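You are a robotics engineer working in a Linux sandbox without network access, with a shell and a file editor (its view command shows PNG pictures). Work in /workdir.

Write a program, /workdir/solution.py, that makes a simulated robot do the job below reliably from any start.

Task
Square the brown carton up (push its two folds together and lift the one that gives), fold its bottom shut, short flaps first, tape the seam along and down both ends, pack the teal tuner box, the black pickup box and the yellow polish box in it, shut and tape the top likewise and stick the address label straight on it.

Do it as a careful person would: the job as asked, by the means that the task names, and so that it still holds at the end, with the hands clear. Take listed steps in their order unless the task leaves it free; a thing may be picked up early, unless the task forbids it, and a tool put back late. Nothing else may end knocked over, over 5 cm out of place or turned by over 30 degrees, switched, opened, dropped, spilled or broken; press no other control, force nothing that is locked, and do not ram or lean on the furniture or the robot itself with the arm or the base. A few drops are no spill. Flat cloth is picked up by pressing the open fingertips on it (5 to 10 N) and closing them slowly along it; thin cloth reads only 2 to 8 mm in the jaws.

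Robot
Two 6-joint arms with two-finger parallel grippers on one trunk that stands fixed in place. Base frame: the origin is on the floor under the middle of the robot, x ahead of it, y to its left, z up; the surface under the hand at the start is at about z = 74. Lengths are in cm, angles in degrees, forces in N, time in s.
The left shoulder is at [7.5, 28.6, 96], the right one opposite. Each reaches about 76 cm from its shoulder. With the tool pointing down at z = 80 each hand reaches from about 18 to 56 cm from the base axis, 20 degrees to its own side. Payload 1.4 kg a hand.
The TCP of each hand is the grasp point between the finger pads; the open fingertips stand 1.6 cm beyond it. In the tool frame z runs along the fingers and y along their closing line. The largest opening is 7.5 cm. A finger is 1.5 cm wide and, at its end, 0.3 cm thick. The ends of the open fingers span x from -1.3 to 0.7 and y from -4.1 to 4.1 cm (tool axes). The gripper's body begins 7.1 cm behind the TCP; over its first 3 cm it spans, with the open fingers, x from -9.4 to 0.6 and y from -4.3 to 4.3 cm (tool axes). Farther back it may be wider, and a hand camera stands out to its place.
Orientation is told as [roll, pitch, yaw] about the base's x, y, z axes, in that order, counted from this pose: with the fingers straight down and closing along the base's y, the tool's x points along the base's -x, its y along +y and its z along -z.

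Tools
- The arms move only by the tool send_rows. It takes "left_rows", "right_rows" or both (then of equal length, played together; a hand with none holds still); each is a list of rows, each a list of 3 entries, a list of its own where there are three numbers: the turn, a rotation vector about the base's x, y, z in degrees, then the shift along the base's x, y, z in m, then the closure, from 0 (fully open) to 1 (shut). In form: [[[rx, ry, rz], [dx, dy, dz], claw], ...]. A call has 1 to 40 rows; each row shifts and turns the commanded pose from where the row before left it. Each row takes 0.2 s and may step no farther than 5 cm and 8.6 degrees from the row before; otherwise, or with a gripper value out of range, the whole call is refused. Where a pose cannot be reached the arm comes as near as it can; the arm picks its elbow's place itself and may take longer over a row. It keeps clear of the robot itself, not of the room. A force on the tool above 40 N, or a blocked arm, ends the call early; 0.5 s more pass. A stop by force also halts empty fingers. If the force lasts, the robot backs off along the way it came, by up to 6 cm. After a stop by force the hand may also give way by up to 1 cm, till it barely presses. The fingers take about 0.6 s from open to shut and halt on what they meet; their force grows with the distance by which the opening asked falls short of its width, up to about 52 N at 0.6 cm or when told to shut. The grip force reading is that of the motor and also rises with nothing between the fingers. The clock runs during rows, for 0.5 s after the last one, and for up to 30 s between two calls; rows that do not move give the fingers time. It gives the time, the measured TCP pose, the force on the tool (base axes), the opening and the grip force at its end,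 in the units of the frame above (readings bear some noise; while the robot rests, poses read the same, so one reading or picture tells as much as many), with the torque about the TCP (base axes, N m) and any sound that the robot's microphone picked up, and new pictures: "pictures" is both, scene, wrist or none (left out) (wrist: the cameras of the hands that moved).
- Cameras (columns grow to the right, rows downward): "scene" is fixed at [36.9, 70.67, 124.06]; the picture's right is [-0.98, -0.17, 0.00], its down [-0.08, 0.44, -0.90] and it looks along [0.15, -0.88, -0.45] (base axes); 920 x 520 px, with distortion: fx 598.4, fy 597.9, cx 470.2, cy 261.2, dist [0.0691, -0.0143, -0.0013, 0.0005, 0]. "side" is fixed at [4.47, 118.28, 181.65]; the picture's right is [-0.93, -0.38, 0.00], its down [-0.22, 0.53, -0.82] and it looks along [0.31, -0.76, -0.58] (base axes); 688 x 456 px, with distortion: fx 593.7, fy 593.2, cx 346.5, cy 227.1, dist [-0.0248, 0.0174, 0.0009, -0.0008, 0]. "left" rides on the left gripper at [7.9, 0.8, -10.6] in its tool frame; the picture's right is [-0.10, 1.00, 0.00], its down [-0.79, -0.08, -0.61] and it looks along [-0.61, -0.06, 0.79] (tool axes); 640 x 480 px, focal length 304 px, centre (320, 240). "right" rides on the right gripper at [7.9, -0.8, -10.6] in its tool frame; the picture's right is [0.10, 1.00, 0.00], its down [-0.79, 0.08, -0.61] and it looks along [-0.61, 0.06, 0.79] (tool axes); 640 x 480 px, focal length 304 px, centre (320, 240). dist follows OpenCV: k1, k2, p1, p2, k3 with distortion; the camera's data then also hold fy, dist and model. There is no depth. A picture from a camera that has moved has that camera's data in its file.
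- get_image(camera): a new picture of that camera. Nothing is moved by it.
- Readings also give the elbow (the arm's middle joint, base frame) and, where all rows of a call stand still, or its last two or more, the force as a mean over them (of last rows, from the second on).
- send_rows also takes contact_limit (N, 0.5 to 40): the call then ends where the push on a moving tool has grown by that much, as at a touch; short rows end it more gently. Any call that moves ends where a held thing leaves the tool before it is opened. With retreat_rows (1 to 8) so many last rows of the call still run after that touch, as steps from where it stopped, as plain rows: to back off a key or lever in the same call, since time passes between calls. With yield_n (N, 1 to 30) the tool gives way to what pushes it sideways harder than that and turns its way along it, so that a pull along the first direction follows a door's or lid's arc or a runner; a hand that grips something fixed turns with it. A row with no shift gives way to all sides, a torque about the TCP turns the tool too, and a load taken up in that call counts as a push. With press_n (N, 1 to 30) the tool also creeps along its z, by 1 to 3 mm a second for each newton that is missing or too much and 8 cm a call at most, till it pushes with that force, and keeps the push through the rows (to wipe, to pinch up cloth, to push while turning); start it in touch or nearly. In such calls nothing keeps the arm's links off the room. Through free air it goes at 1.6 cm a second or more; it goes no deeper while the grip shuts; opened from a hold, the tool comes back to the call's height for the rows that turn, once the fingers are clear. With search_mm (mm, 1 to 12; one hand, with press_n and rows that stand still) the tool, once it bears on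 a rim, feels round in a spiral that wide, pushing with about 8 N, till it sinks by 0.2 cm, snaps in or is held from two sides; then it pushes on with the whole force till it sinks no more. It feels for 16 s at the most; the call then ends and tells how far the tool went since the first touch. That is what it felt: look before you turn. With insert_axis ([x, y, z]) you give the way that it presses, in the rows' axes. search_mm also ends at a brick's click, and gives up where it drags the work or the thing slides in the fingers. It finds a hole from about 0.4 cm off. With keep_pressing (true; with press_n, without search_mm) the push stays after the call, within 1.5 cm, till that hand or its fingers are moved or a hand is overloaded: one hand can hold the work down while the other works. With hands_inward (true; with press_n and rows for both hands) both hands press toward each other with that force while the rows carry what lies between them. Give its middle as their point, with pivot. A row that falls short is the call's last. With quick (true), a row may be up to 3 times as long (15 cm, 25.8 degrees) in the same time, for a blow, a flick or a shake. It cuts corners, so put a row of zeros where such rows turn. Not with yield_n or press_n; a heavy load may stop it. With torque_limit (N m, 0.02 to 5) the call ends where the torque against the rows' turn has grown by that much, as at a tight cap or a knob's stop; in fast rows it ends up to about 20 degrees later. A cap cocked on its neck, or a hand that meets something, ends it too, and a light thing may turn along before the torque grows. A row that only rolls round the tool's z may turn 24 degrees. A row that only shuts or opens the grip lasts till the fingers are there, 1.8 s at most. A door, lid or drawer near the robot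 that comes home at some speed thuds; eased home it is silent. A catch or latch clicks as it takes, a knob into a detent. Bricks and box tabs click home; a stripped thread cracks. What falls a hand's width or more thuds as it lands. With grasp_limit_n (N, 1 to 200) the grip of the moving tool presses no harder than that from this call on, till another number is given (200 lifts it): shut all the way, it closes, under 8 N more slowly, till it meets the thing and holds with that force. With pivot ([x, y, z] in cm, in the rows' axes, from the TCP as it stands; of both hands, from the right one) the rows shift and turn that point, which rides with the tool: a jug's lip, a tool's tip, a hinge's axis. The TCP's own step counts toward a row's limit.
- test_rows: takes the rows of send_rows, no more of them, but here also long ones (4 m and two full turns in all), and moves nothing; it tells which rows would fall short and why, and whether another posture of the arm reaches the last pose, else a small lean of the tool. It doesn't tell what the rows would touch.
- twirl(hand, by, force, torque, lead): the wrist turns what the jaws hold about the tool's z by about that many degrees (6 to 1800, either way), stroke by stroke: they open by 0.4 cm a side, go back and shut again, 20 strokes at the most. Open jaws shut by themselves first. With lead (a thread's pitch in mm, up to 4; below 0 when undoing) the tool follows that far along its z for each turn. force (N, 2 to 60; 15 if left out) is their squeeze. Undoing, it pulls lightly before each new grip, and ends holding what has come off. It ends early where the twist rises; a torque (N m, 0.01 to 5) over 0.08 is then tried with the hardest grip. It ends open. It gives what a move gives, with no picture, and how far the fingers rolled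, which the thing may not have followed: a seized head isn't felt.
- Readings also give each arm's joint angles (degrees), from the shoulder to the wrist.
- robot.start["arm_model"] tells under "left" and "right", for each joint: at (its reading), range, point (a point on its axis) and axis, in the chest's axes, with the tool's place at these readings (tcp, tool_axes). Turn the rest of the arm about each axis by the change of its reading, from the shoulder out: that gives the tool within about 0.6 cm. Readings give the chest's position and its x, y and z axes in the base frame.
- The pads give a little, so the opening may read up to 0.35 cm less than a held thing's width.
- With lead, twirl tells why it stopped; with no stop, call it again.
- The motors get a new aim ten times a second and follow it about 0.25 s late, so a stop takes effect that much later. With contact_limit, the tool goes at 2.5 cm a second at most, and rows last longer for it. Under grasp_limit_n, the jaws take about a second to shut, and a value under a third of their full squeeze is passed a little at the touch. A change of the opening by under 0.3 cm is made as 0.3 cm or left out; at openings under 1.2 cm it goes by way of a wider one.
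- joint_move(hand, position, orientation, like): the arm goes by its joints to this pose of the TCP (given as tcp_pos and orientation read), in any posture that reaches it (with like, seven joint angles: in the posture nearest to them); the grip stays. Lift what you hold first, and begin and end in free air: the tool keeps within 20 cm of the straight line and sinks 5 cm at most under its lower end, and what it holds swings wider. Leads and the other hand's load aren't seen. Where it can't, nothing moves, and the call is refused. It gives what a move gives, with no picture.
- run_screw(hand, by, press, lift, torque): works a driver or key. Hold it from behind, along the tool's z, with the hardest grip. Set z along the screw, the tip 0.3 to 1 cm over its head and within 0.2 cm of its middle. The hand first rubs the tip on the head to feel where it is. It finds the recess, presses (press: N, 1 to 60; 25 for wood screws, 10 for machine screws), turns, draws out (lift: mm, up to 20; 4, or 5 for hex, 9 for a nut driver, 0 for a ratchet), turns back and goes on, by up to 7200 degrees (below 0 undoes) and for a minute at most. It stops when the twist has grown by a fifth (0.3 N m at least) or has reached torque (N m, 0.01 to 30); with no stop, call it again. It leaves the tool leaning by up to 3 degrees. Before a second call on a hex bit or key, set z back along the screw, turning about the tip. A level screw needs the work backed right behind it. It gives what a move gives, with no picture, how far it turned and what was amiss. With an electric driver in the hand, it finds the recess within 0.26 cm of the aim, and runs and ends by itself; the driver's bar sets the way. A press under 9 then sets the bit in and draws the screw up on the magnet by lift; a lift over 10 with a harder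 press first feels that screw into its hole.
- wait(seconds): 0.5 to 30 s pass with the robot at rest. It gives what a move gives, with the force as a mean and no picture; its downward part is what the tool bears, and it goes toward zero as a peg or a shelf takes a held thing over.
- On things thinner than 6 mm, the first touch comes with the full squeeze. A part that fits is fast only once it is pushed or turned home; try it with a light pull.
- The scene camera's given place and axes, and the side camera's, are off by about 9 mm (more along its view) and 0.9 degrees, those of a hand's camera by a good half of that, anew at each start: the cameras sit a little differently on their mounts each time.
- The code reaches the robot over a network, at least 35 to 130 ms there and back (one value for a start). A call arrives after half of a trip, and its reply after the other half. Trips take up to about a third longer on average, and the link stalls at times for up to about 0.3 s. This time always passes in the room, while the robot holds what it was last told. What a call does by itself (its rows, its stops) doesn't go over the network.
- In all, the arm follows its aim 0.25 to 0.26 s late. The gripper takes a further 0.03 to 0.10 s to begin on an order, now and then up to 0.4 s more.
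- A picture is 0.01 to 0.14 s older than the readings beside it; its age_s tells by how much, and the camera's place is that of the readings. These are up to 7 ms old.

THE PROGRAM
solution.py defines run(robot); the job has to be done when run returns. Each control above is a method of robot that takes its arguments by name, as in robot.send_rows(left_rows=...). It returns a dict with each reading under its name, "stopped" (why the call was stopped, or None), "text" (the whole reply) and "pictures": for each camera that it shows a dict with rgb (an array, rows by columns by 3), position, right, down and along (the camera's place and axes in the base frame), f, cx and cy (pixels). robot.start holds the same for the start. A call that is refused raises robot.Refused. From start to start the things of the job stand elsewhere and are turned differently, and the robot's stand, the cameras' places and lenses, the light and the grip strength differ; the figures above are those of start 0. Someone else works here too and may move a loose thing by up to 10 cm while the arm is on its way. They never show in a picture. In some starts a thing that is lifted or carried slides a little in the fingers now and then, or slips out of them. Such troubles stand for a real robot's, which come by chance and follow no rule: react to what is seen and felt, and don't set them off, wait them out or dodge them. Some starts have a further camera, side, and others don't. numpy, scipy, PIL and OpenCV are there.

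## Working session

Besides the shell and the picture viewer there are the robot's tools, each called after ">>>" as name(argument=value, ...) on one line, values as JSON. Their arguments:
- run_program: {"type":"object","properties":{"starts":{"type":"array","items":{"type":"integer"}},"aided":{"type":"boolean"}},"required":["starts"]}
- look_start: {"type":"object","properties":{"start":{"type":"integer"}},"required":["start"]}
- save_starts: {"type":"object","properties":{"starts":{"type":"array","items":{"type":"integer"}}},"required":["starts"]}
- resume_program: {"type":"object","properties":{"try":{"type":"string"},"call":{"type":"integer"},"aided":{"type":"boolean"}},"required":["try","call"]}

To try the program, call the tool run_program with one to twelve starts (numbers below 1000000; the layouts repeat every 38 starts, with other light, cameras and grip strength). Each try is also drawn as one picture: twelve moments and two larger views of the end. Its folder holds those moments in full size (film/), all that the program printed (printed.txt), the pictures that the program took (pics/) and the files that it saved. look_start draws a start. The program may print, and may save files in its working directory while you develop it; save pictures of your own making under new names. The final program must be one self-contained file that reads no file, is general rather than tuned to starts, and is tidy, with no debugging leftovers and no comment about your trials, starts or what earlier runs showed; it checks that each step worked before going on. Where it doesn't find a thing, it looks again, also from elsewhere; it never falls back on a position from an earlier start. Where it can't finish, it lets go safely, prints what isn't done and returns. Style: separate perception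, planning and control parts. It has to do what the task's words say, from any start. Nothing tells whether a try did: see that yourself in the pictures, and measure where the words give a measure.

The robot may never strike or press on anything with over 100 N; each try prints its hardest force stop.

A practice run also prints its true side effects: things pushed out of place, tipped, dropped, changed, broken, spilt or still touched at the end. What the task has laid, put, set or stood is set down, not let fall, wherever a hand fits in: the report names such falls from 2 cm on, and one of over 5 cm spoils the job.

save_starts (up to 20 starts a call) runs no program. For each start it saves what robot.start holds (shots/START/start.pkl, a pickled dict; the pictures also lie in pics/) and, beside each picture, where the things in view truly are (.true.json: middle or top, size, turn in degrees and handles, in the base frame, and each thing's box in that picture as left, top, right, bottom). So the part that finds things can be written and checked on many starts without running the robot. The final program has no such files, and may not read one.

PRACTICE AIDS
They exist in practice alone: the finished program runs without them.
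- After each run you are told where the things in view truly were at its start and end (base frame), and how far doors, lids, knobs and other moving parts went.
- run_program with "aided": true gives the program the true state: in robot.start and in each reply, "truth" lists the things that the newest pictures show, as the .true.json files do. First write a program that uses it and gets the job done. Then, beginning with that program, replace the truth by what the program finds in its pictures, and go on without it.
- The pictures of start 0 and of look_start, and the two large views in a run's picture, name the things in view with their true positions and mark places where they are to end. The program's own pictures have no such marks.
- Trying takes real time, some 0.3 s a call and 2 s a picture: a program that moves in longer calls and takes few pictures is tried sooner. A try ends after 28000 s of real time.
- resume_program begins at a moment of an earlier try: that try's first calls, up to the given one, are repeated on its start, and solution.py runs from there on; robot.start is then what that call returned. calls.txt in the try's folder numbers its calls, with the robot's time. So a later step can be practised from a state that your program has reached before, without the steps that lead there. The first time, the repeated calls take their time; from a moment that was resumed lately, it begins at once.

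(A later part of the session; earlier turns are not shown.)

```bash
cd /workdir && cat src/h1_carton.py src/f2_clamp.py src/h4_packing.py
```

```text
# ---------------------------------------------------------------- control: squaring and carrying the carton

SQUARE_ENOUGH = 11


class Skill:
    def __init__(self, eyes):
        self.eyes, self.arms, self.room = eyes, eyes.arms, eyes.room

    def spread(self):
        """How far apart the points are with which the two hands work."""
        return float(np.linalg.norm(self.arms.place("left") - self.arms.place("right")))


class Squaring(Skill):
    """Opens the flat carton to a square tube."""

    def go(self, stages, stage, pace, hands=tuple(SIDE)):
        self.arms.move({hand: stages[hand][stage] for hand in hands}, pace)

    def square(self):
        """Returns the frame of the front wall, on which the tube lies."""
        for tip in TIP_HEIGHTS:
            stages, after = self.approach(tip)
            self.go(stages, "squeeze", 0.35)
            self.go(stages, "pop", 0.5)
            if 35.3 < self.spread() < 37.0:
                break
            self.give_up(stages)
        else:
            raise Trouble("its fold does not give")
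        self.go(stages, "raise", 0.9)
        self.go(stages, "leave", 2.0)
        self.go(stages, "bend", 1.0, ["right"])
        self.go(stages, "release", 1.0, ["right"])
        return after

    def true_up(self, middle):
        """Bends the tube over again while it leans. Returns the level frame under its middle."""
        for tries_left in (2, 1, 0):
            middle, shear = self.eyes.tube(middle)
            if shear < SQUARE_ENOUGH:
                return middle
            if tries_left:
                self.arms.travel("left", REST["left"])
                stages = plan_bending(self.room, middle, shear, self.arms.posture("left"))
                self.arms.travel("right", stages["again"][0])
                for aims in (stages["again"][1:] + stages["bend"], stages["release"]):
                    self.arms.move({"right": aims}, 1.0)
                middle = under_middle(middle, -shear)
        raise Trouble("it does not stay square")

    def approach(self, tip):
        """Brings the fingertips to both folds; a carton that lies too near the robot is dragged away between them."""
        arms, eyes = self.arms, self.eyes
        for _ in range(6):
            found = eyes.places[CARTON]
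            stages, flat, after = plan_squaring(self.room, found, tip)
            for hand in SIDE:
                arms.travel(hand, stages[hand]["above"][0])
            if not eyes.stays(CARTON, *SIDE):
                continue
            self.go(stages, "beside", 1.2)
            arms.settle(*SIDE, within=0.1)
            if found.gap(flat)[0] > 0.5:
                self.go(stages, "drag", 0.5)
            if found.gap(flat)[0] < 2.0:
                return stages, after
            arms.move({hand: [arms.aim[hand].away(-flat.R[:, 0] * SIDE[hand] + Z * up) for up in (0.5, 8)] for hand in SIDE}, 1.2)
            eyes.note(CARTON, flat)
            eyes.locate(CARTON, [arms.look(hand) for hand in SIDE])
        raise Trouble("it does not stay in its place")

    def give_up(self, stages):
        """Lowers a fold that has not given, or lets go of one that has slipped, and lifts both hands off."""
        arms, held = self.arms, stages["right"]["squeeze"][-1]
        if self.spread() > 37.0:
            arms.move({"right": [held.changed(push=held.push / 2), stages["right"]["squeeze"][0]]}, 0.8)
        for hand in SIDE:
            arms.relax(hand)
        arms.move({hand: arms.aim[hand].away(Z * 6) for hand in SIDE}, 1.2)


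class Carrying(Skill):
    """Moves the carton by pressing it between both hands."""

    def clamp(self, aims):
        """Returns whether the hands held the carton all the way."""
        arms = self.arms

        def go(part, pace):
            arms.move({hand: aims[hand][part] for hand in SIDE}, pace)

        for hand in SIDE:
            arms.travel(hand, aims[hand][0])
        go(1, 1.2)
        arms.settle(*SIDE)
        go(slice(2, 4), 0.4)
        held = max(np.linalg.norm(arms.miss(hand)) for hand in SIDE) < 1.5
        for k in range(4, len(aims["left"]) - 2, 2):
            if held:
                go(slice(k, min(k + 2, len(aims["left"]) - 2)), 1.0)
                held = self.spread() > 2 * END_FACE - 1.4
        arms.move({hand: [aim.away(-unit(aim.push) * out) for out in (0, 2.5)] for hand, aim in arms.aim.items()}, 0.7)
        return held

    def stand_up(self, goal):
        """Sets the lying tube on its top end, as near to a level frame as can be."""
        arms, eyes = self.arms, self.eyes
        hand, stages, carton = plan_standing_up(self.room, eyes.carton, goal)
        arms.travel(OTHER[hand], REST[OTHER[hand]])
        arms.travel(hand, stages["near"][0])
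        arms.move({hand: stages["about"]}, 1.2)
        arms.settle(hand)
        arms.move({hand: stages["hook"][0]}, 0.5, rest=2, grasp_limit_n=FULL_GRIP)
        arms.move({hand: stages["hook"][1:]}, 1.0)
        arms.grip(hand, 0.0)
        self.set_down(hand, stages, carton)

    def set_down(self, hand, stages, carton):
        """Carries the carton by the flap that a hand holds, lets it down and looks at it."""
        arms = self.arms
        arms.move({hand: stages["carry"]}, 1.2)
        arms.settle(hand)
        arms.move({hand: stages["down"]}, 0.7)
        arms.grip(hand, stages["off"][0].gap)
        arms.move({hand: stages["off"]}, 1.5)
        self.eyes.expect(carton)
        self.eyes.standing()

    def shift(self, goal):
        """Brings the standing carton to a level frame, hanging from one of its upper flaps."""
        arms, eyes = self.arms, self.eyes
        for _ in range(4):
            shift, spin = eyes.carton.ground.gap(goal)
            if shift < 1.0 and spin < 3:
                return
            hand, stages, carton = plan_shift(self.room, eyes.carton, goal)
            arms.travel(OTHER[hand], REST[OTHER[hand]])
            arms.travel(hand, stages["near"][0])
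            arms.move({hand: stages["about"]}, 1.2)
            arms.settle(hand)
            arms.grip(hand, 0.0, grasp_limit_n=FULL_GRIP)
            self.set_down(hand, stages, carton)

    def turn_over(self, place):
        """Turns the carton from its open top on to its shut bottom."""
        eyes = self.eyes
        for _ in range(5):
            slew = eyes.carton.pose.yaw < FACING_THE_ROBOT - 15
            aims, carton = plan_slew(self.room, eyes.carton, place) if slew else plan_turning_over(self.room, eyes.carton)
            if self.clamp(aims):
                eyes.expect(carton)
            if eyes.carton.below < OPEN_HEIGHT:
                return eyes.standing()
            eyes.standing(SHUT, shears=[0])
        raise Trouble("the hands do not get hold of it")


# ---------------------------------------------------------------- planning: carrying the carton between both hands

CARTON_FORCE, SLEW_FORCE = 8.0, 4.0
BITE = 2.8
REARING = 28
END_FACE = WALL_HALF[0] + CARD / 2
FACING_THE_ROBOT = 88


def clamp_stations(lines, force):
    """A clamp's stations: the line between the hands (its x), how far they stay off the walls, their force, and the share of the way."""
    return ([(lines[0], out, 0, 0) for out in (2.2, 0.6, -0.1)]
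            + [(line, 0, force, share) for line, share in zip(lines, np.linspace(0, 1, len(lines)))]
            + [(lines[-1], out, 0, 1) for out in (0, 2.2)])


def clamp_options(hand, stations):
    """Ways for a shut hand to press the corner of its pads, which do not slip, on an end wall. It may roll about the line."""
    inward = -SIDE[hand] * X
    choices = itertools.product((38, 46, 30, 22), (0, -9, 9, -18, 18, -27, 27), range(-90, 91, 15), (0, -25, 25, -50, 50))
    for cost, lean, askew, side, roll in sorted((abs(c[0] - 38) / 40 + (c[1] / 22) ** 2 + abs(c[3]) / 150, *c) for c in choices):
        axes = turn(Y, -SIDE[hand] * lean) @ tool_axes(inward, Z) @ turn(X, askew)
        corner = vec(0.7, 0.25 * np.sign(askew), 1.6)
        yield cost, [Aim.at(line(-inward * (END_FACE + out)), line.R @ turn(X, side + share * roll) @ axes, corner, line.R @ inward * force, 0.0)
                     for line, out, force, share in stations]


def slew_options(hand, stations):
    """Ways for a shut hand to reach down to the top of an end wall and shove it."""
    inward = -SIDE[hand] * X
    for lean, side, twist in itertools.product((25, 38), range(-45, 46, 15), range(0, 360, 30)):
        axes = turn(X, side) @ turn(Y, SIDE[hand] * lean) @ turn(Z, twist) @ TOOL_DOWN
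        corner = vec(-0.3 + np.sign(inward @ axes[:, 0]), 0.25 * np.sign(inward @ axes[:, 1]), 1.6)
        yield abs(side) / 100, [Aim.at(line(-inward * (END_FACE + out)), line.R @ axes, corner, line.R @ inward * force, 0.0)
                                for line, out, force, _ in stations]


def plan_clamp(room, ways, force, options=clamp_options, size=(30, 30), middle=0.0):
    """Of some ways (lines, and the carton at their end) the first that both hands can take: their aims, and that carton."""
    for lines, carton in ways:
        stations = clamp_stations(lines, force)
        touched = [[Block(line.shifted(Z * middle), (2 * END_FACE, *size))] for line, *_ in stations]
        try:
            return {hand: room.choose(hand, options(hand, stations), ignore=[CARTON], touched=touched, least=0.5, enough=2.0) for hand in SIDE}, carton
        except Trouble:
            continue
    raise Trouble("the hands have no room to take the carton")


def level(pose, across, height, dip=0.0, swing=0.0):
    """A line along a pose's x, at a distance across it and a height over the table; it may dip and swing by some degrees."""
    place = pose(0, across, 0)
    return Pose((*place[:2], TABLE_Z + height), turn(Z, pose.yaw + swing) @ turn(Y, dip))


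def outline(block):
    return Shape().solid(block, None, 3.0).rims


def free_places(room, start, goal, below, shear=0.0):
    """The standing carton at those frames from a goal back to a start where it has room."""
    cartons = [standing(start.toward(goal, share), below, shear) for share in (1, 0.75, 0.5, 0.25, 0)]
    return [carton for carton in cartons[:-1] if room.space(outline(carton.hull()), [CARTON]) > 1.2] + cartons[-1:]


def rearing(tube, angle):
    """The lying tube, tipped up about the edge of its far end."""
    edge = tube.wall(1, -1)(0, -OPEN_HEIGHT, CARD / 2)
    return Carton(tube.pose.turned(tube.pose.R[:, 0], -angle, edge), tube.shear)


def righting(start, end):
    """The tube on its way from one pose to another, its lowest corner a little over the table."""
    for share in (0.2, 0.4, 0.6, 0.8, 1.0):
        carton = Carton(start.pose.toward(end.pose, share), start.shear)
        yield Carton(carton.pose.shifted(Z * (TABLE_Z + 2.2 - carton.hull().corners()[:, 2].min())), start.shear)


def rearing_options(tube, end):
    """Ways to hook the lower finger under the lying tube's uppermost flap, close the jaws on the flap as it rises into
    line with them, and set the tube on its end."""
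    carried = list(righting(rearing(tube, REARING), end))
    for slope in (25, 35, 45, 55):
        hooked = [(rearing(tube, REARING * share), slope * (1 - share)) for share in (0, 0.15, 0.4, 0.7, 1)]
        for camera, tilt, along in itertools.product((1, -1), (0, -15, 15, -30), (0, -3, 3, -5.5, 5.5)):
            def aim(carton, askew=0, gap=0.0, slack=0.0):
                flap = carton.flap(1, 1, 0)
                axes = flap.R @ turn(X, askew) @ turn(Z, tilt * camera) @ tool_axes(-Y, X * camera)
                lower = -np.sign(axes[:, 1] @ flap.R[:, 2])
                return Aim.at(flap(along, FLAP, -CARD / 2), axes, vec(0, lower * (max(gap, CARD) / 2 - slack), 1.6 - BITE), gap=gap)

            about, down = aim(tube, slope, FULL_GAP, 3.2 - slope / 30), aim(end)
            yield slope / 50 + abs(tilt) / 40 + abs(along) / 8, {
                "near": [about.away(-about.pose.R[:, 2] * 4)], "about": [about],
                "hook": [aim(carton, askew, BITE * math.tan(math.radians(askew)) + 0.6) for carton, askew in hooked],
                "carry": [aim(carton) for carton in carried], "down": [down], "off": [down.changed(gap=4.0).away(-down.pose.R[:, 2] * 5)]}


def plan_standing_up(room, tube, goal):
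    """A hand, its aims that set the lying tube on its top end as near to a level frame as they can, and the carton there."""
    ends = itertools.product((0, 180, 25, 155, 50, 130, 75, 105), (0, -3, -6), (0, -4, 4))
    best, plan = -math.inf, None
    for cost, spin, back, aside in sorted((abs(wrap(spin, 180)) / 60 - back / 8 + abs(aside) / 8, spin, back, aside) for spin, back, aside in ends):
        end = standing(goal.shifted((back, aside, 0)) @ Pose(R=turn(Z, spin - 180)), OPEN_HEIGHT, tube.shear)
        if best > 1.2 - cost or abs(wrap(end.pose.yaw - tube.pose.yaw)) > 110:
            continue
        space = room.space(np.vstack([outline(carton.hull()) for carton in (*righting(rearing(tube, REARING), end), end)]), [CARTON])
        for hand in SIDE:
            ease, stages = room.rank(hand, rearing_options(tube, end), REST[OTHER[hand]].posture(OTHER[hand]), ignore=[CARTON], enough=1.6)
            if min(ease, space + 0.5) - cost > best:
                best, plan = min(ease, space + 0.5) - cost, (hand, stages, end.faced())
    if plan is None:
        raise Trouble("the hands have no room to stand it up")
    return plan


def plan_slew(room, carton, place):
    """The carton, its upper end shut, is shoved round on the table till its long wall faces the robot."""
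    def way(there):
        return [level(carton.pose.toward(there.pose, share), 0, OPEN_HEIGHT + SHUT_HEIGHT - 2.2) for share in np.linspace(0, 1, 5)], there

    places = free_places(room, carton.ground, Pose(place, turn(Z, FACING_THE_ROBOT)), OPEN_HEIGHT)
    return plan_clamp(room, map(way, places), SLEW_FORCE, slew_options, (2 * WALL_HALF[1], 20), -7.8)


ROLLING = ((2, 9.1, 0), (0.5, 11.5, 25), (-1.5, 13.2, 50), (-2.5, 14, 80), (-2.5, 15.5, 120))
LANDING = ((10, 15.5, 145), (7.5, 13.7, 145), (3.6, 12.8, 158), (0.4, 11.2, 170), (-2, 9.3, 180))


def plan_turning_over(room, carton):
    """The carton, taken low and to one side, rolls over as it is lifted, and is let down about the edge of its bottom."""
    ways = []
    for side, short in itertools.product((1, -1), (4, 8, 0)):
        stations = ROLLING + tuple((across - short, height, roll) for across, height, roll in LANDING)
        lines = [level(carton.pose, side * across, height) for across, height, _ in stations]
        hull = carton.hull(SHUT_HEIGHT).on(lines[0].inv())
        swept = np.vstack([outline(hull.on(line @ Pose(R=turn(X, side * station[2])))) for line, station in zip(lines, stations)])
        ways.append((min(room.space(swept, [CARTON]), 3.0), lines, standing(carton.ground @ Pose(-Y * side * short), SHUT_HEIGHT)))
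    return plan_clamp(room, [way[1:] for way in sorted(ways, key=lambda way: -way[0]) if way[0] > -0.5], CARTON_FORCE)


def lifting_options(cartons):
    """Ways to pinch the edge of a long flap and take the carton through a list of poses, hanging from it."""
    for side, camera, tilt, along in itertools.product((1, -1), (1, -1), (0, -15, 15, -30, 30, -45, 45), (0, -3, 3)):
        grasp = Pose((along, FLAP - 1.8, 0), turn(Z, tilt) @ tool_axes(-Y, X * camera))
        held = [Aim(carton.flap(1, side, 0) @ grasp, gap=0.0) for carton in cartons]
        about, down = held[0].changed(gap=4.0), held[-1]
        yield abs(tilt) / 60 + abs(along) / 10, {
            "near": [about.away(-about.pose.R[:, 2] * 5)], "about": [about], "carry": [aim.away(Z * 2) for aim in held],
            "down": [down], "off": [down.changed(gap=4.0).away(-down.pose.R[:, 2] * 5)]}


def plan_shift(room, carton, goal):
    """A hand, and its aims that take the carton by a flap as far toward a level frame as they can; and the carton there."""
    for there in free_places(room, carton.ground, goal, carton.below)[:-1]:
        cartons = [Carton(carton.pose.toward(there.pose, share), carton.shear, carton.below) for share in np.linspace(0, 1, 4)]
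        plans = [(*room.rank(hand, lifting_options(cartons), REST[OTHER[hand]].posture(OTHER[hand]), ignore=[CARTON], enough=2.0), hand)
                 for hand in SIDE]
        _, aims, hand = max(plans, key=lambda plan: plan[0])
        if aims:
            return hand, aims, cartons[-1]
    raise Trouble("the hands have no room to move the carton")


# ---------------------------------------------------------------- control: the boxes and the label

BOX_GRIP = 25.0


class Packing(Skill):
    """Puts the boxes into the carton with the right hand."""

    def pack(self, name):
        for _ in range(6):
            grasp, pick, berth = plan_packing(self.room, self.eyes.carton, name, self.eyes.places[name], self.arms.posture("left"))
            if self.pick_up(name, grasp, pick) and self.put_in(name, berth):
                return
        raise Trouble(f"the hand does not get hold of the {name}")

    def holds(self, name):
        return abs(self.arms.gap("right") - BOXES[name][1]) < 0.6

    def pick_up(self, name, grasp, aims):
        arms = self.arms
        arms.travel("right", aims[0])
        if not self.eyes.stays(name, "right"):
            return False
        arms.move({"right": aims[1]}, 1.2)
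        arms.settle("right")
        arms.grip("right", 0.0, grasp_limit_n=BOX_GRIP)
        if not self.holds(name):
            arms.move({"right": aims[1]}, rest=2)
            arms.move({"right": aims[0]}, 1.5)
            return False
        self.eyes.forget(name)
        arms.load["right"] = placed(box_balls(BOXES[name]), grasp.inv())
        arms.move({"right": aims[2].changed(gap=0.0)}, 1.5)
        return True

    def put_in(self, name, aims):
        arms, down = self.arms, [aim.changed(gap=0.0) for aim in aims[:5]]
        arms.travel("right", down[0])
        arms.move({"right": down[1:4]}, 1.5)
        arms.settle("right")
        arms.move({"right": down[4].changed(push=-Z * 3)}, 0.5)
        arms.grip("right", aims[5].gap + 0.2)
        arms.load["right"] = None
        arms.move({"right": aims[5:]}, 1.5)
        return True


class Labelling(Skill):
    """Peels the label off its feeder with the right hand and sticks it on the carton with both."""

    def peel(self):
        arms, eyes = self.arms, self.eyes
        for _ in range(4):
            style, aims, spot = plan_label(self.room, eyes.carton, eyes.places[LABEL], arms.posture("left"))
            arms.travel("right", aims[0])
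            if not eyes.stays(LABEL, "right"):
                continue
            arms.settle("right")
            arms.move({"right": aims[1]}, 0.8)
            arms.settle("right")
            arms.grip("right", 0.0, grasp_limit_n=FULL_GRIP)
            arms.move({"right": aims[2]}, 0.5)
            arms.move({"right": aims[3]}, 0.8)
            arms.load["right"] = placed(LABEL_BALLS, label_grasp(20, *style).inv())
            return style, spot
        raise Trouble("the hand does not get hold of it")

    def lay(self, style, spot):
        arms = self.arms
        lay, dabs = plan_laying(self.room, self.eyes.carton, spot, style)
        arms.travel("right", lay[0])
        arms.settle("right")
        arms.load["right"] = None
        arms.move({"right": lay[1:4]}, 0.8)
        arms.travel("left", dabs[0].away(Z * 2))
        arms.settle("left")
        arms.move({"left": dabs[:5]}, 0.8)
        arms.move({"right": lay[4]}, rest=2)
        arms.move({"right": lay[5]}, 0.6)
        arms.move({"right": lay[6], "left": dabs[5]}, 1.5)
        arms.travel("right", REST["right"])

    def press(self, spot):
        arms = self.arms
        dabs = self.room.choose("left", dab_options(spot, sum(DAB_ROWS, [])), arms.posture("right"), ignore=[CARTON])
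        arms.travel("left", dabs[0].away(Z))
        arms.settle("left")
        arms.move({"left": dabs + [dabs[-1].away(Z * 4)]}, 0.8)
```

```bash
cd /workdir && cat src/c_view.py src/e_fit.py src/e_things.py
```

```text
# ---------------------------------------------------------------- perception: pictures

TINTS = {"card": ((0.14, 0.62), (-0.85, -0.22), (2.5, 9)), "tape": ((0.3, 1.0), (-9, -0.8), (2.5, 9)),
         "red": ((0.55, 9), (-0.5, 9), (2.5, 9)), "teal": ((-9, -0.12), (-0.3, 0.3), (2.5, 9)),
         "yellow": ((0.05, 0.5), (-9, -0.85), (3, 9)), "dark": ((-0.15, 0.24), (-0.26, 0.3), (0, 5.15)),
         "white": ((-0.12, 0.17), (-0.25, 0.2), (4.75, 9))}
EDGE_TURNS = 8
EDGE_FLOOR = (0.15, 0.25, 0.35)


def edge_turn(run):
    """Which of a view's edge maps holds the edges that run along the given directions in the picture."""
    return np.rint(np.arctan2(run[..., 0], -run[..., 1]) / np.pi * EDGE_TURNS).astype(int) % EDGE_TURNS


class View:
    """One picture of a hand camera, with the joint readings and the opening of the jaws at which it was taken."""

    def __init__(self, hand, picture, readings, gap, model, balls=(), slack=9):
        self.hand, self.readings, self.gap, self.balls = hand, readings, gap, balls
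        self.rgb = np.ascontiguousarray(picture["rgb"], np.uint8)
        self.f, self.centre = float(picture["f"]), vec(picture["cx"] - 0.5, picture["cy"] - 0.5)
        self.pose = model.camera(readings)
        self.mask(model, slack)

    def mask(self, model, slack=9):
        """Masks the hand itself, with some pixels to spare, and the balls that stand for what else of the robot is in the way."""
        self.free, self.maps = np.ones(self.rgb.shape[:2], np.uint8), {}
        fingers = FINGER_OUTLINE[:, :3] + np.outer(FINGER_OUTLINE[:, 3], Y * self.gap)
        for part in (fingers[FINGER_OUTLINE[:, 3] > 0], fingers[FINGER_OUTLINE[:, 3] < 0], CARRIAGE.corners()):
            cv2.fillPoly(self.free, [cv2.convexHull(self.pixels(model.mount.inv()(part)).astype(np.int32))], 0)
        for *middle, radius in self.balls:
            place = self.pose.inv()(middle)
            if place[2] > max(radius + 1, np.linalg.norm(place) / 2):
                cv2.circle(self.free, tuple(map(int, self.pixels(place))), int(self.f * radius / place[2]), 0, -1)
        self.free = cv2.erode(self.free, np.ones((slack, slack), np.uint8))

    def project(self, points):
        return self.pixels(self.pose.inv()(points))

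    def pixels(self, local):
        return self.centre + self.f * local[..., :2] / np.maximum(local[..., 2:], 0.5)

    def local_rays(self, pixels):
        flat = (np.asarray(pixels, float) - self.centre) / self.f
        rays = np.concatenate([flat, np.ones(flat.shape[:-1] + (1,))], axis=-1)
        return rays / np.linalg.norm(rays, axis=-1, keepdims=True)

    def read(self, layers, layer, pixels):
        """Values of a stack of maps, of any resolution, at pixels of the picture."""
        height, width = layers.shape[1:]
        cells = ((pixels + 0.5) * (width / self.free.shape[1])).astype(np.int32)
        return layers[layer, np.clip(cells[..., 1], 0, height - 1), np.clip(cells[..., 0], 0, width - 1)]

    def sees(self, points):
        return self.read(self.packed("free", lambda: [self.free.astype(np.float32)]), 0, self.project(points)) > 0

    def packed(self, key, make):
        """A stack of maps from -100 to 100, zero on the rim and where the robot is in the way."""
        if key not in self.maps:
            layers = np.array([np.rint(100 * layer).astype(np.int8) for layer in make()])
            free = cv2.resize(self.free * 255, layers.shape[:0:-1], interpolation=cv2.INTER_AREA) > 200
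            free[[0, -1]] = free[:, [0, -1]] = False
            self.maps[key] = layers * free
        return self.maps[key]

    def chroma(self, rgb):
        """Logarithms of red and of blue over green, and of the brightness."""
        red, green, blue = cv2.split(np.log(rgb.astype(np.float32) + 6))
        return red - green, blue - green, (red + green + blue) / 3

    def tints(self):
        """For each tint, how well the pixels have it."""
        def make():
            channels = self.chroma(cv2.pyrDown(self.rgb))
            for ranges in TINTS.values():
                inside = [np.minimum(value - low, high - value) / soft for value, (low, high), soft in zip(channels, ranges, (0.04, 0.05, 0.15))]
                yield np.clip(np.min(inside, axis=0), -1, 1)

        return self.packed("tints", make)

    def edges(self, level):
        """For each direction across an edge, how well the pixels lie on one; higher levels forgive more."""
        def sharp():
            channels = [cv2.GaussianBlur(c, (0, 0), blur) * gain for c, blur, gain in
                        zip(self.chroma(cv2.add(self.rgb, (12, 12, 12, 0))), (1.4, 1.4, 0.9), (1.0, 0.8, 1.0))]
            slopes = [(cv2.Sobel(c, -1, 1, 0, scale=1 / 8), cv2.Sobel(c, -1, 0, 1, scale=1 / 8)) for c in channels]
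            xx, xy, yy = (cv2.GaussianBlur(sum(s[i] * s[j] for s in slopes), (0, 0), 0.7) for i, j in ((0, 0), (0, 1), (1, 1)))
            size = np.sqrt(xx + yy)
            height = (size / (cv2.dilate(size, np.ones((5, 5), np.uint8)) + 0.008)) ** 2 / (xx + yy + 1e-9)
            for angle in 2 * np.pi * np.arange(EDGE_TURNS) / EDGE_TURNS:
                yield height * np.maximum((xx - yy) * math.cos(angle) + 2 * xy * math.sin(angle), 0) - EDGE_FLOOR[0]

        def widened():
            for layer in self.edges(level - 1):
                wide = cv2.dilate(layer.astype(np.float32) / 100, np.ones((3, 3), np.uint8))
                yield cv2.pyrDown(wide) + EDGE_FLOOR[level - 1] - EDGE_FLOOR[level]

        return self.packed(level, widened if level else sharp)


# ---------------------------------------------------------------- perception: fitting shapes to pictures

class Shape:
    """What a thing looks like: solid blocks, points on its edges with their directions, and points of known tints."""

    def __init__(self):
        self.blocks = []
        self.rims, self.runs, self.spots, self.tints = np.zeros((0, 3)), np.zeros((0, 3)), np.zeros((0, 3)), np.zeros(0, int)

    def curve(self, points):
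        points = np.asarray(points, float)
        self.rims, self.runs = np.vstack([self.rims, (points[1:] + points[:-1]) / 2]), np.vstack([self.runs, np.diff(points, axis=0)])
        return self

    def paint(self, points, tint):
        if tint:
            self.spots, self.tints = np.vstack([self.spots, points]), np.append(self.tints, [list(TINTS).index(tint)] * len(points))
        return self

    def solid(self, block, tint, spacing=1.0):
        """Adds a block, its edges and the tint of its faces."""
        self.blocks.append(block)
        for axis in range(3):
            along, first, second = np.roll(np.diag(block.size / 2), -axis, axis=0)
            count = int(block.size[axis] / spacing + 0.5)
            for a, b in itertools.product((1, -1), repeat=2) if count else ():
                self.curve(block.pose(np.outer(np.linspace(-1, 1, count + 1), along) + a * first + b * second))
            counts = [int(2 * np.linalg.norm(half) / (2 * spacing) + 0.5) for half in (first, second)]
            face = [a * first + b * second for a, b in itertools.product(*[(np.arange(n) * 2 + 1 - n) / max(n, 1) for n in counts])]
            for side in (1, -1) if face else ():
                self.paint(block.pose(np.array(face) + side * along), tint)
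        return self

    def shown(self, view, pose, screens=()):
        """Which of the edge points and of the tinted points neither the thing itself nor other blocks hide from a camera."""
        points, eye = np.vstack([self.rims, self.spots]), pose.inv()(view.pose.p)
        hidden = np.zeros(len(points), bool)
        for block in self.blocks + [screen.on(pose.inv()) for screen in screens]:
            hidden |= block.crossed(points, eye)
        return ~hidden[:len(self.rims)], ~hidden[len(self.rims):]


class Fit:
    """Moves a shape in the plane of its x and y axes till it agrees best with some views."""

    def __init__(self, shape, views, screens=()):
        self.shape, self.views, self.screens = shape, views, screens

    def votes(self, view, pose, moves, level):
        """What a view holds at the edge points and at the tinted points, for each move (x, y, turn) from a pose."""
        rims, spots = self.shape.shown(view, pose, self.screens)
        points = np.vstack([self.shape.rims[rims], self.shape.spots[spots]]).astype(np.float32)
        seen = view.pose.inv() @ pose
        run = view.pixels(seen(self.shape.rims[rims] + self.shape.runs[rims] / 10)) - view.pixels(seen(self.shape.rims[rims]))
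        across = edge_turn(run)
        turns, which = np.unique(moves[:, 2], return_inverse=True)
        turned = np.array([points @ (seen.R @ turn(Z, angle)).T for angle in turns], np.float32)
        pixels = view.pixels(turned[which] + (moves[:, :2] @ seen.R.T[:2] + seen.p).astype(np.float32)[:, None])
        return (view.read(view.edges(level), across, pixels[:, :len(across)]),
                view.read(view.tints(), self.shape.tints[spots], pixels[:, len(across):]))

    def scores(self, pose, moves=np.zeros((1, 3)), level=0):
        votes = [self.votes(view, pose, moves, level) for view in self.views]
        return sum(edges.sum(axis=1) + 0.5 * tints.sum(axis=1) for edges, tints in votes) / 100

    def best_move(self, pose, shifts, turns, level):
        moves = np.array(list(itertools.product(shifts, shifts, turns)), float)
        scores = self.scores(pose, moves, level)
        x, y, angle = moves[scores.argmax()]
        return scores.max(), pose @ Pose((x, y, 0), turn(Z, angle))

    def polish(self, pose, stages=((1, 0.45), (0, 0.2), (0, 0.08))):
        lever = np.linalg.norm(self.shape.rims[:, :2], axis=1).mean()
        for level, step in stages:
            steps = np.array((0, -1, 1, -2, 2)) * step
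            score, pose = self.best_move(pose, steps, np.degrees(steps / lever), level)
        return score, pose

    def search(self, guess, reach, swing):
        """The best pose within some cm and degrees of a guess."""
        lever = np.linalg.norm(self.shape.rims[:, :2], axis=1).mean()
        turns = np.linspace(-swing, swing, 2 * math.ceil(math.radians(swing) * lever / 0.9) + 1)
        shifts = np.arange(-math.ceil(reach), math.ceil(reach) + 1)
        rough = sorted((self.best_move(guess @ Pose(R=turn(Z, angle)), shifts, [0], 2) for angle in turns), key=lambda item: -item[0])
        return max((self.polish(pose) for _, pose in rough[:4]), key=lambda item: item[0])[1]

    def agreement(self, pose):
        """How well the edges and the tints are borne out, from -1 to 1 each."""
        votes = [self.votes(view, pose, np.zeros((1, 3)), 0) for view in self.views]
        return [float(part.sum()) / 100 / (np.count_nonzero(part) + 10) for part in map(np.hstack, zip(*votes))]


def best_views(shape, pose, views, count):
    """Those views that show most of a shape, and from near."""
    def worth(view):
        return view.sees(pose(shape.rims)).sum() / max(np.linalg.norm(view.pose.p - pose.p), 25) ** 0.7

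    return sorted(views, key=worth, reverse=True)[:count]


# ---------------------------------------------------------------- perception: how the things look, and where they lie

def ring(middle, radius, spacing=1.0):
    count = max(6, int(2 * math.pi * radius / spacing))
    return np.array([middle + turn(Z, 360 * k / count) @ X * radius for k in range(count + 1)])


def line(*corners, spacing=1.0):
    corners = np.array(corners, float)
    legs = [np.linspace(a, b, max(1, round(np.linalg.norm(b - a) / spacing)), endpoint=False) for a, b in zip(corners, corners[1:])]
    return np.vstack(legs + [corners[-1:]])


def flat_carton_shape():
    """The flat carton's upper layer; the frame lies on the table under the middle of the front wall."""
    shape = Shape()
    shape.curve(line((-11, -4.7, 0.6), (-11, 4.7, 0.6))).curve(line((27, -5.1, 1.2), (27, 5.1, 1.2)))
    for s in (1, -1):
        shape.curve(line((-10.7, s * 4.7, 0.6), (-10.7, s * 12.8, 0.6), (4.7, s * 12.8, 1.2), (4.7, s * 5.1, 1.2), spacing=1.2))
        shape.curve(line((5.3, s * 5.1, 1.2), (5.3, s * 13.2, 1.2), (26.7, s * 13.2, 1.2), (26.7, s * 5.1, 1.2), spacing=1.2))
    return shape.paint([(x, y, 1.0) for x in np.linspace(-9, 25, 8) for y in (-11, -4, 4, 11)], "card")


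def gun_shape():
    top, shape = Z * 2.5, Shape()
    shape.blocks = [Block(Pose(ROLL), (7.6, 7.6, 4.8)), Block(Pose(ROLL, turn(Z, 45)), (7.6, 7.6, 4.8))]
    for middle, radius in ((ROLL, 5.4), (ROLL, 3.7), (ROLLER, ROLLER_RADIUS)):
        shape.curve(ring(middle + top, radius))
    for middle, radius, tint in ((ROLL, 4.6, "tape"), (ROLL, 2.4, "red"), (ROLLER, 0.5, "dark")):
        shape.paint(ring(middle + top, radius, 1.5)[1:], tint)
    return shape.solid(Block(Pose((-8.7, HANDLE_Y, 0)), (12.7, 2.0, 2.7)), "red")


def label_shape():
    return Shape().solid(Block(Pose(), LABEL_SIZE), "white", 0.8).solid(FEEDER, "dark", 1.3)


class Thing:
    """Something that lies level: its looks, the space it takes, the height of its frame, and the headings that it may have."""

    def __init__(self, shape, blocks, height, headings):
        self.shape, self.blocks, self.height, self.headings = shape, blocks or shape.blocks, TABLE_Z + height, headings


THINGS = {CARTON: Thing(flat_carton_shape(), [FLAT_CARTON], 0, range(-150, -29, 3)),
          GUN: Thing(gun_shape(), GUN_BLOCKS, GUN_WIDTH / 2, range(0, 360, 8)),
          LABEL: Thing(label_shape(), None, LABEL_HEIGHT, range(0, 360, 12)),
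          **{name: Thing(Shape().solid(Block(Pose(), size), tint, 0.8), None, size[2] / 2, range(0, 180, 12))
             for (name, size), tint in zip(BOXES.items(), ("teal", "dark", "yellow"))}}
SOUND_FIT = 0.2
SOUND_CARTON = 0.07
MAP_STEP = 0.6
MAP_PLACES = np.stack(np.meshgrid(np.arange(8, 85, MAP_STEP), np.arange(-62, 58, MAP_STEP), [0], indexing="ij"), axis=-1)[:, :, 0]


def level_maps(views, height):
    """Seen from above at a height: how well the views agree on each tint, and on an edge in each direction."""
    tints, edges, seen = 0, 0, 2.0
    for view in views:
        pixels = view.project(MAP_PLACES + Z * height)
        tint = view.read(view.tints(), slice(None), pixels).astype(np.float32)
        tints, seen = tints + tint, seen + tint.any(axis=0)
        layers = []
        for k in range(EDGE_TURNS):
            run = view.project(MAP_PLACES + Z * height + turn(Z, 180 * k / EDGE_TURNS) @ X / 10) - pixels
            layers.append(view.read(view.edges(1), edge_turn(run), pixels))
        edges = edges + np.array(layers, np.float32)
    return tints / seen, edges / seen


def sightings(thing, views, table, count):
    """The likeliest poses of a thing anywhere on the table, from how its top matches the views."""
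    shape = thing.shape
    top = shape.rims[:, 2].max()
    tints, edges = level_maps(views, thing.height + top - 0.2)
    rims, spots = shape.rims[:, 2] > top - 1.3, shape.spots[:, 2] > top - 1.3
    reach = int(np.linalg.norm(shape.rims[:, :2], axis=1).max() / MAP_STEP) + 2
    tints = np.array([tint - cv2.blur(tint, (2 * reach, 2 * reach)) for tint in tints])
    layers = np.pad(np.concatenate([edges, tints / 2]), ((0, 0), (reach, reach), (reach, reach)))
    rows, columns = MAP_PLACES.shape[:2]
    scores = np.zeros((len(thing.headings), rows, columns), np.float32)
    for score, heading in zip(scores, thing.headings):
        runs = shape.runs[rims] @ turn(Z, heading).T
        kinds = np.r_[np.rint(np.arctan2(runs[:, 1], runs[:, 0]) / np.pi * EDGE_TURNS) % EDGE_TURNS, EDGE_TURNS + shape.tints[spots]]
        cells = np.rint(np.vstack([shape.rims[rims], shape.spots[spots]]) @ turn(Z, heading).T / MAP_STEP) + reach
        for kind, (i, j, _) in zip(kinds.astype(int), cells.astype(int)):
            score += layers[kind, i:i + rows, j:j + columns]
    scores[:, table.distances(MAP_PLACES + Z * (TABLE_Z - 5)) > -1] = -np.inf
    for _ in range(count):
        k, i, j = np.unravel_index(scores.argmax(), scores.shape)
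        yield Pose(MAP_PLACES[i, j] + Z * thing.height, turn(Z, thing.headings[k]))
        scores[:, max(0, i - 5):i + 6, max(0, j - 5):j + 6] = -np.inf


def find(thing, views, table, screens=()):
    """The pose of a thing that the views bear out best, or None."""
    best, found = SOUND_FIT, None
    for guess in sightings(thing, views, table, 6):
        fit = Fit(thing.shape, best_views(thing.shape, guess, views, 6), screens)
        pose = fit.search(guess, 1, 8)
        edges, tints = fit.agreement(pose)
        if edges > best and tints > -0.2:
            best, found = edges, pose
        if best > 1.5 * SOUND_FIT:
            break
    return found


def find_table(views):
    """The table's top, from its near edge and its right end."""
    edges, xs, ys = level_maps(views, TABLE_Z)[1], MAP_PLACES[:, 0, 0], MAP_PLACES[0, :, 1]
    near = xs[np.argmax(edges[EDGE_TURNS // 2][:, np.abs(ys) < 40].mean(axis=1) - 100 * ((xs < 12) | (xs > 42)))]
    right = ys[np.argmax(edges[0][(xs > near) & (xs < near + 45)].mean(axis=0) - 100 * (ys > -35))]
    return Block(Pose((near + 50, right + 100, TABLE_Z - 20)), (100, 200, 40))


def find_leaflet(views, table):
    """The pose of the foot of the instruction board that leans behind the carton."""
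    shape, guess = Shape().solid(LEAFLET, "white", 1.5), Pose((table.corners()[0, 0] + 38, 0, TABLE_Z))
    return Fit(shape, best_views(shape, guess, views, 8)).search(guess, 14, 26)


def carton_shape(carton, short=0.0, long=0.0):
    shape = Shape()
    for block in carton.blocks(short, long):
        shape.solid(block, None, 1.5)
    return shape


def fit_carton(build, guess, views, flaps, screens, reach, swing, shears):
    """Fits the carton that build makes for each shear. Returns its level frame, its shear and how well the views bear them out."""
    def fit(shear):
        return Fit(carton_shape(build(shear), *flaps), views, screens)

    _, pose, shear = max(((*fit(shear).polish(fit(shear).search(guess, reach, swing)), shear) for shear in shears), key=lambda item: item[0])
    for step in (4, 2, 1) if len(shears) > 1 else ():
        _, pose, shear = max(((*fit(near).polish(pose, ((0, 0.25), (0, 0.1))), near) for near in (shear, shear - step, shear + step)),
                             key=lambda item: item[0])
    return pose, shear, fit(shear).agreement(pose)[0]
```

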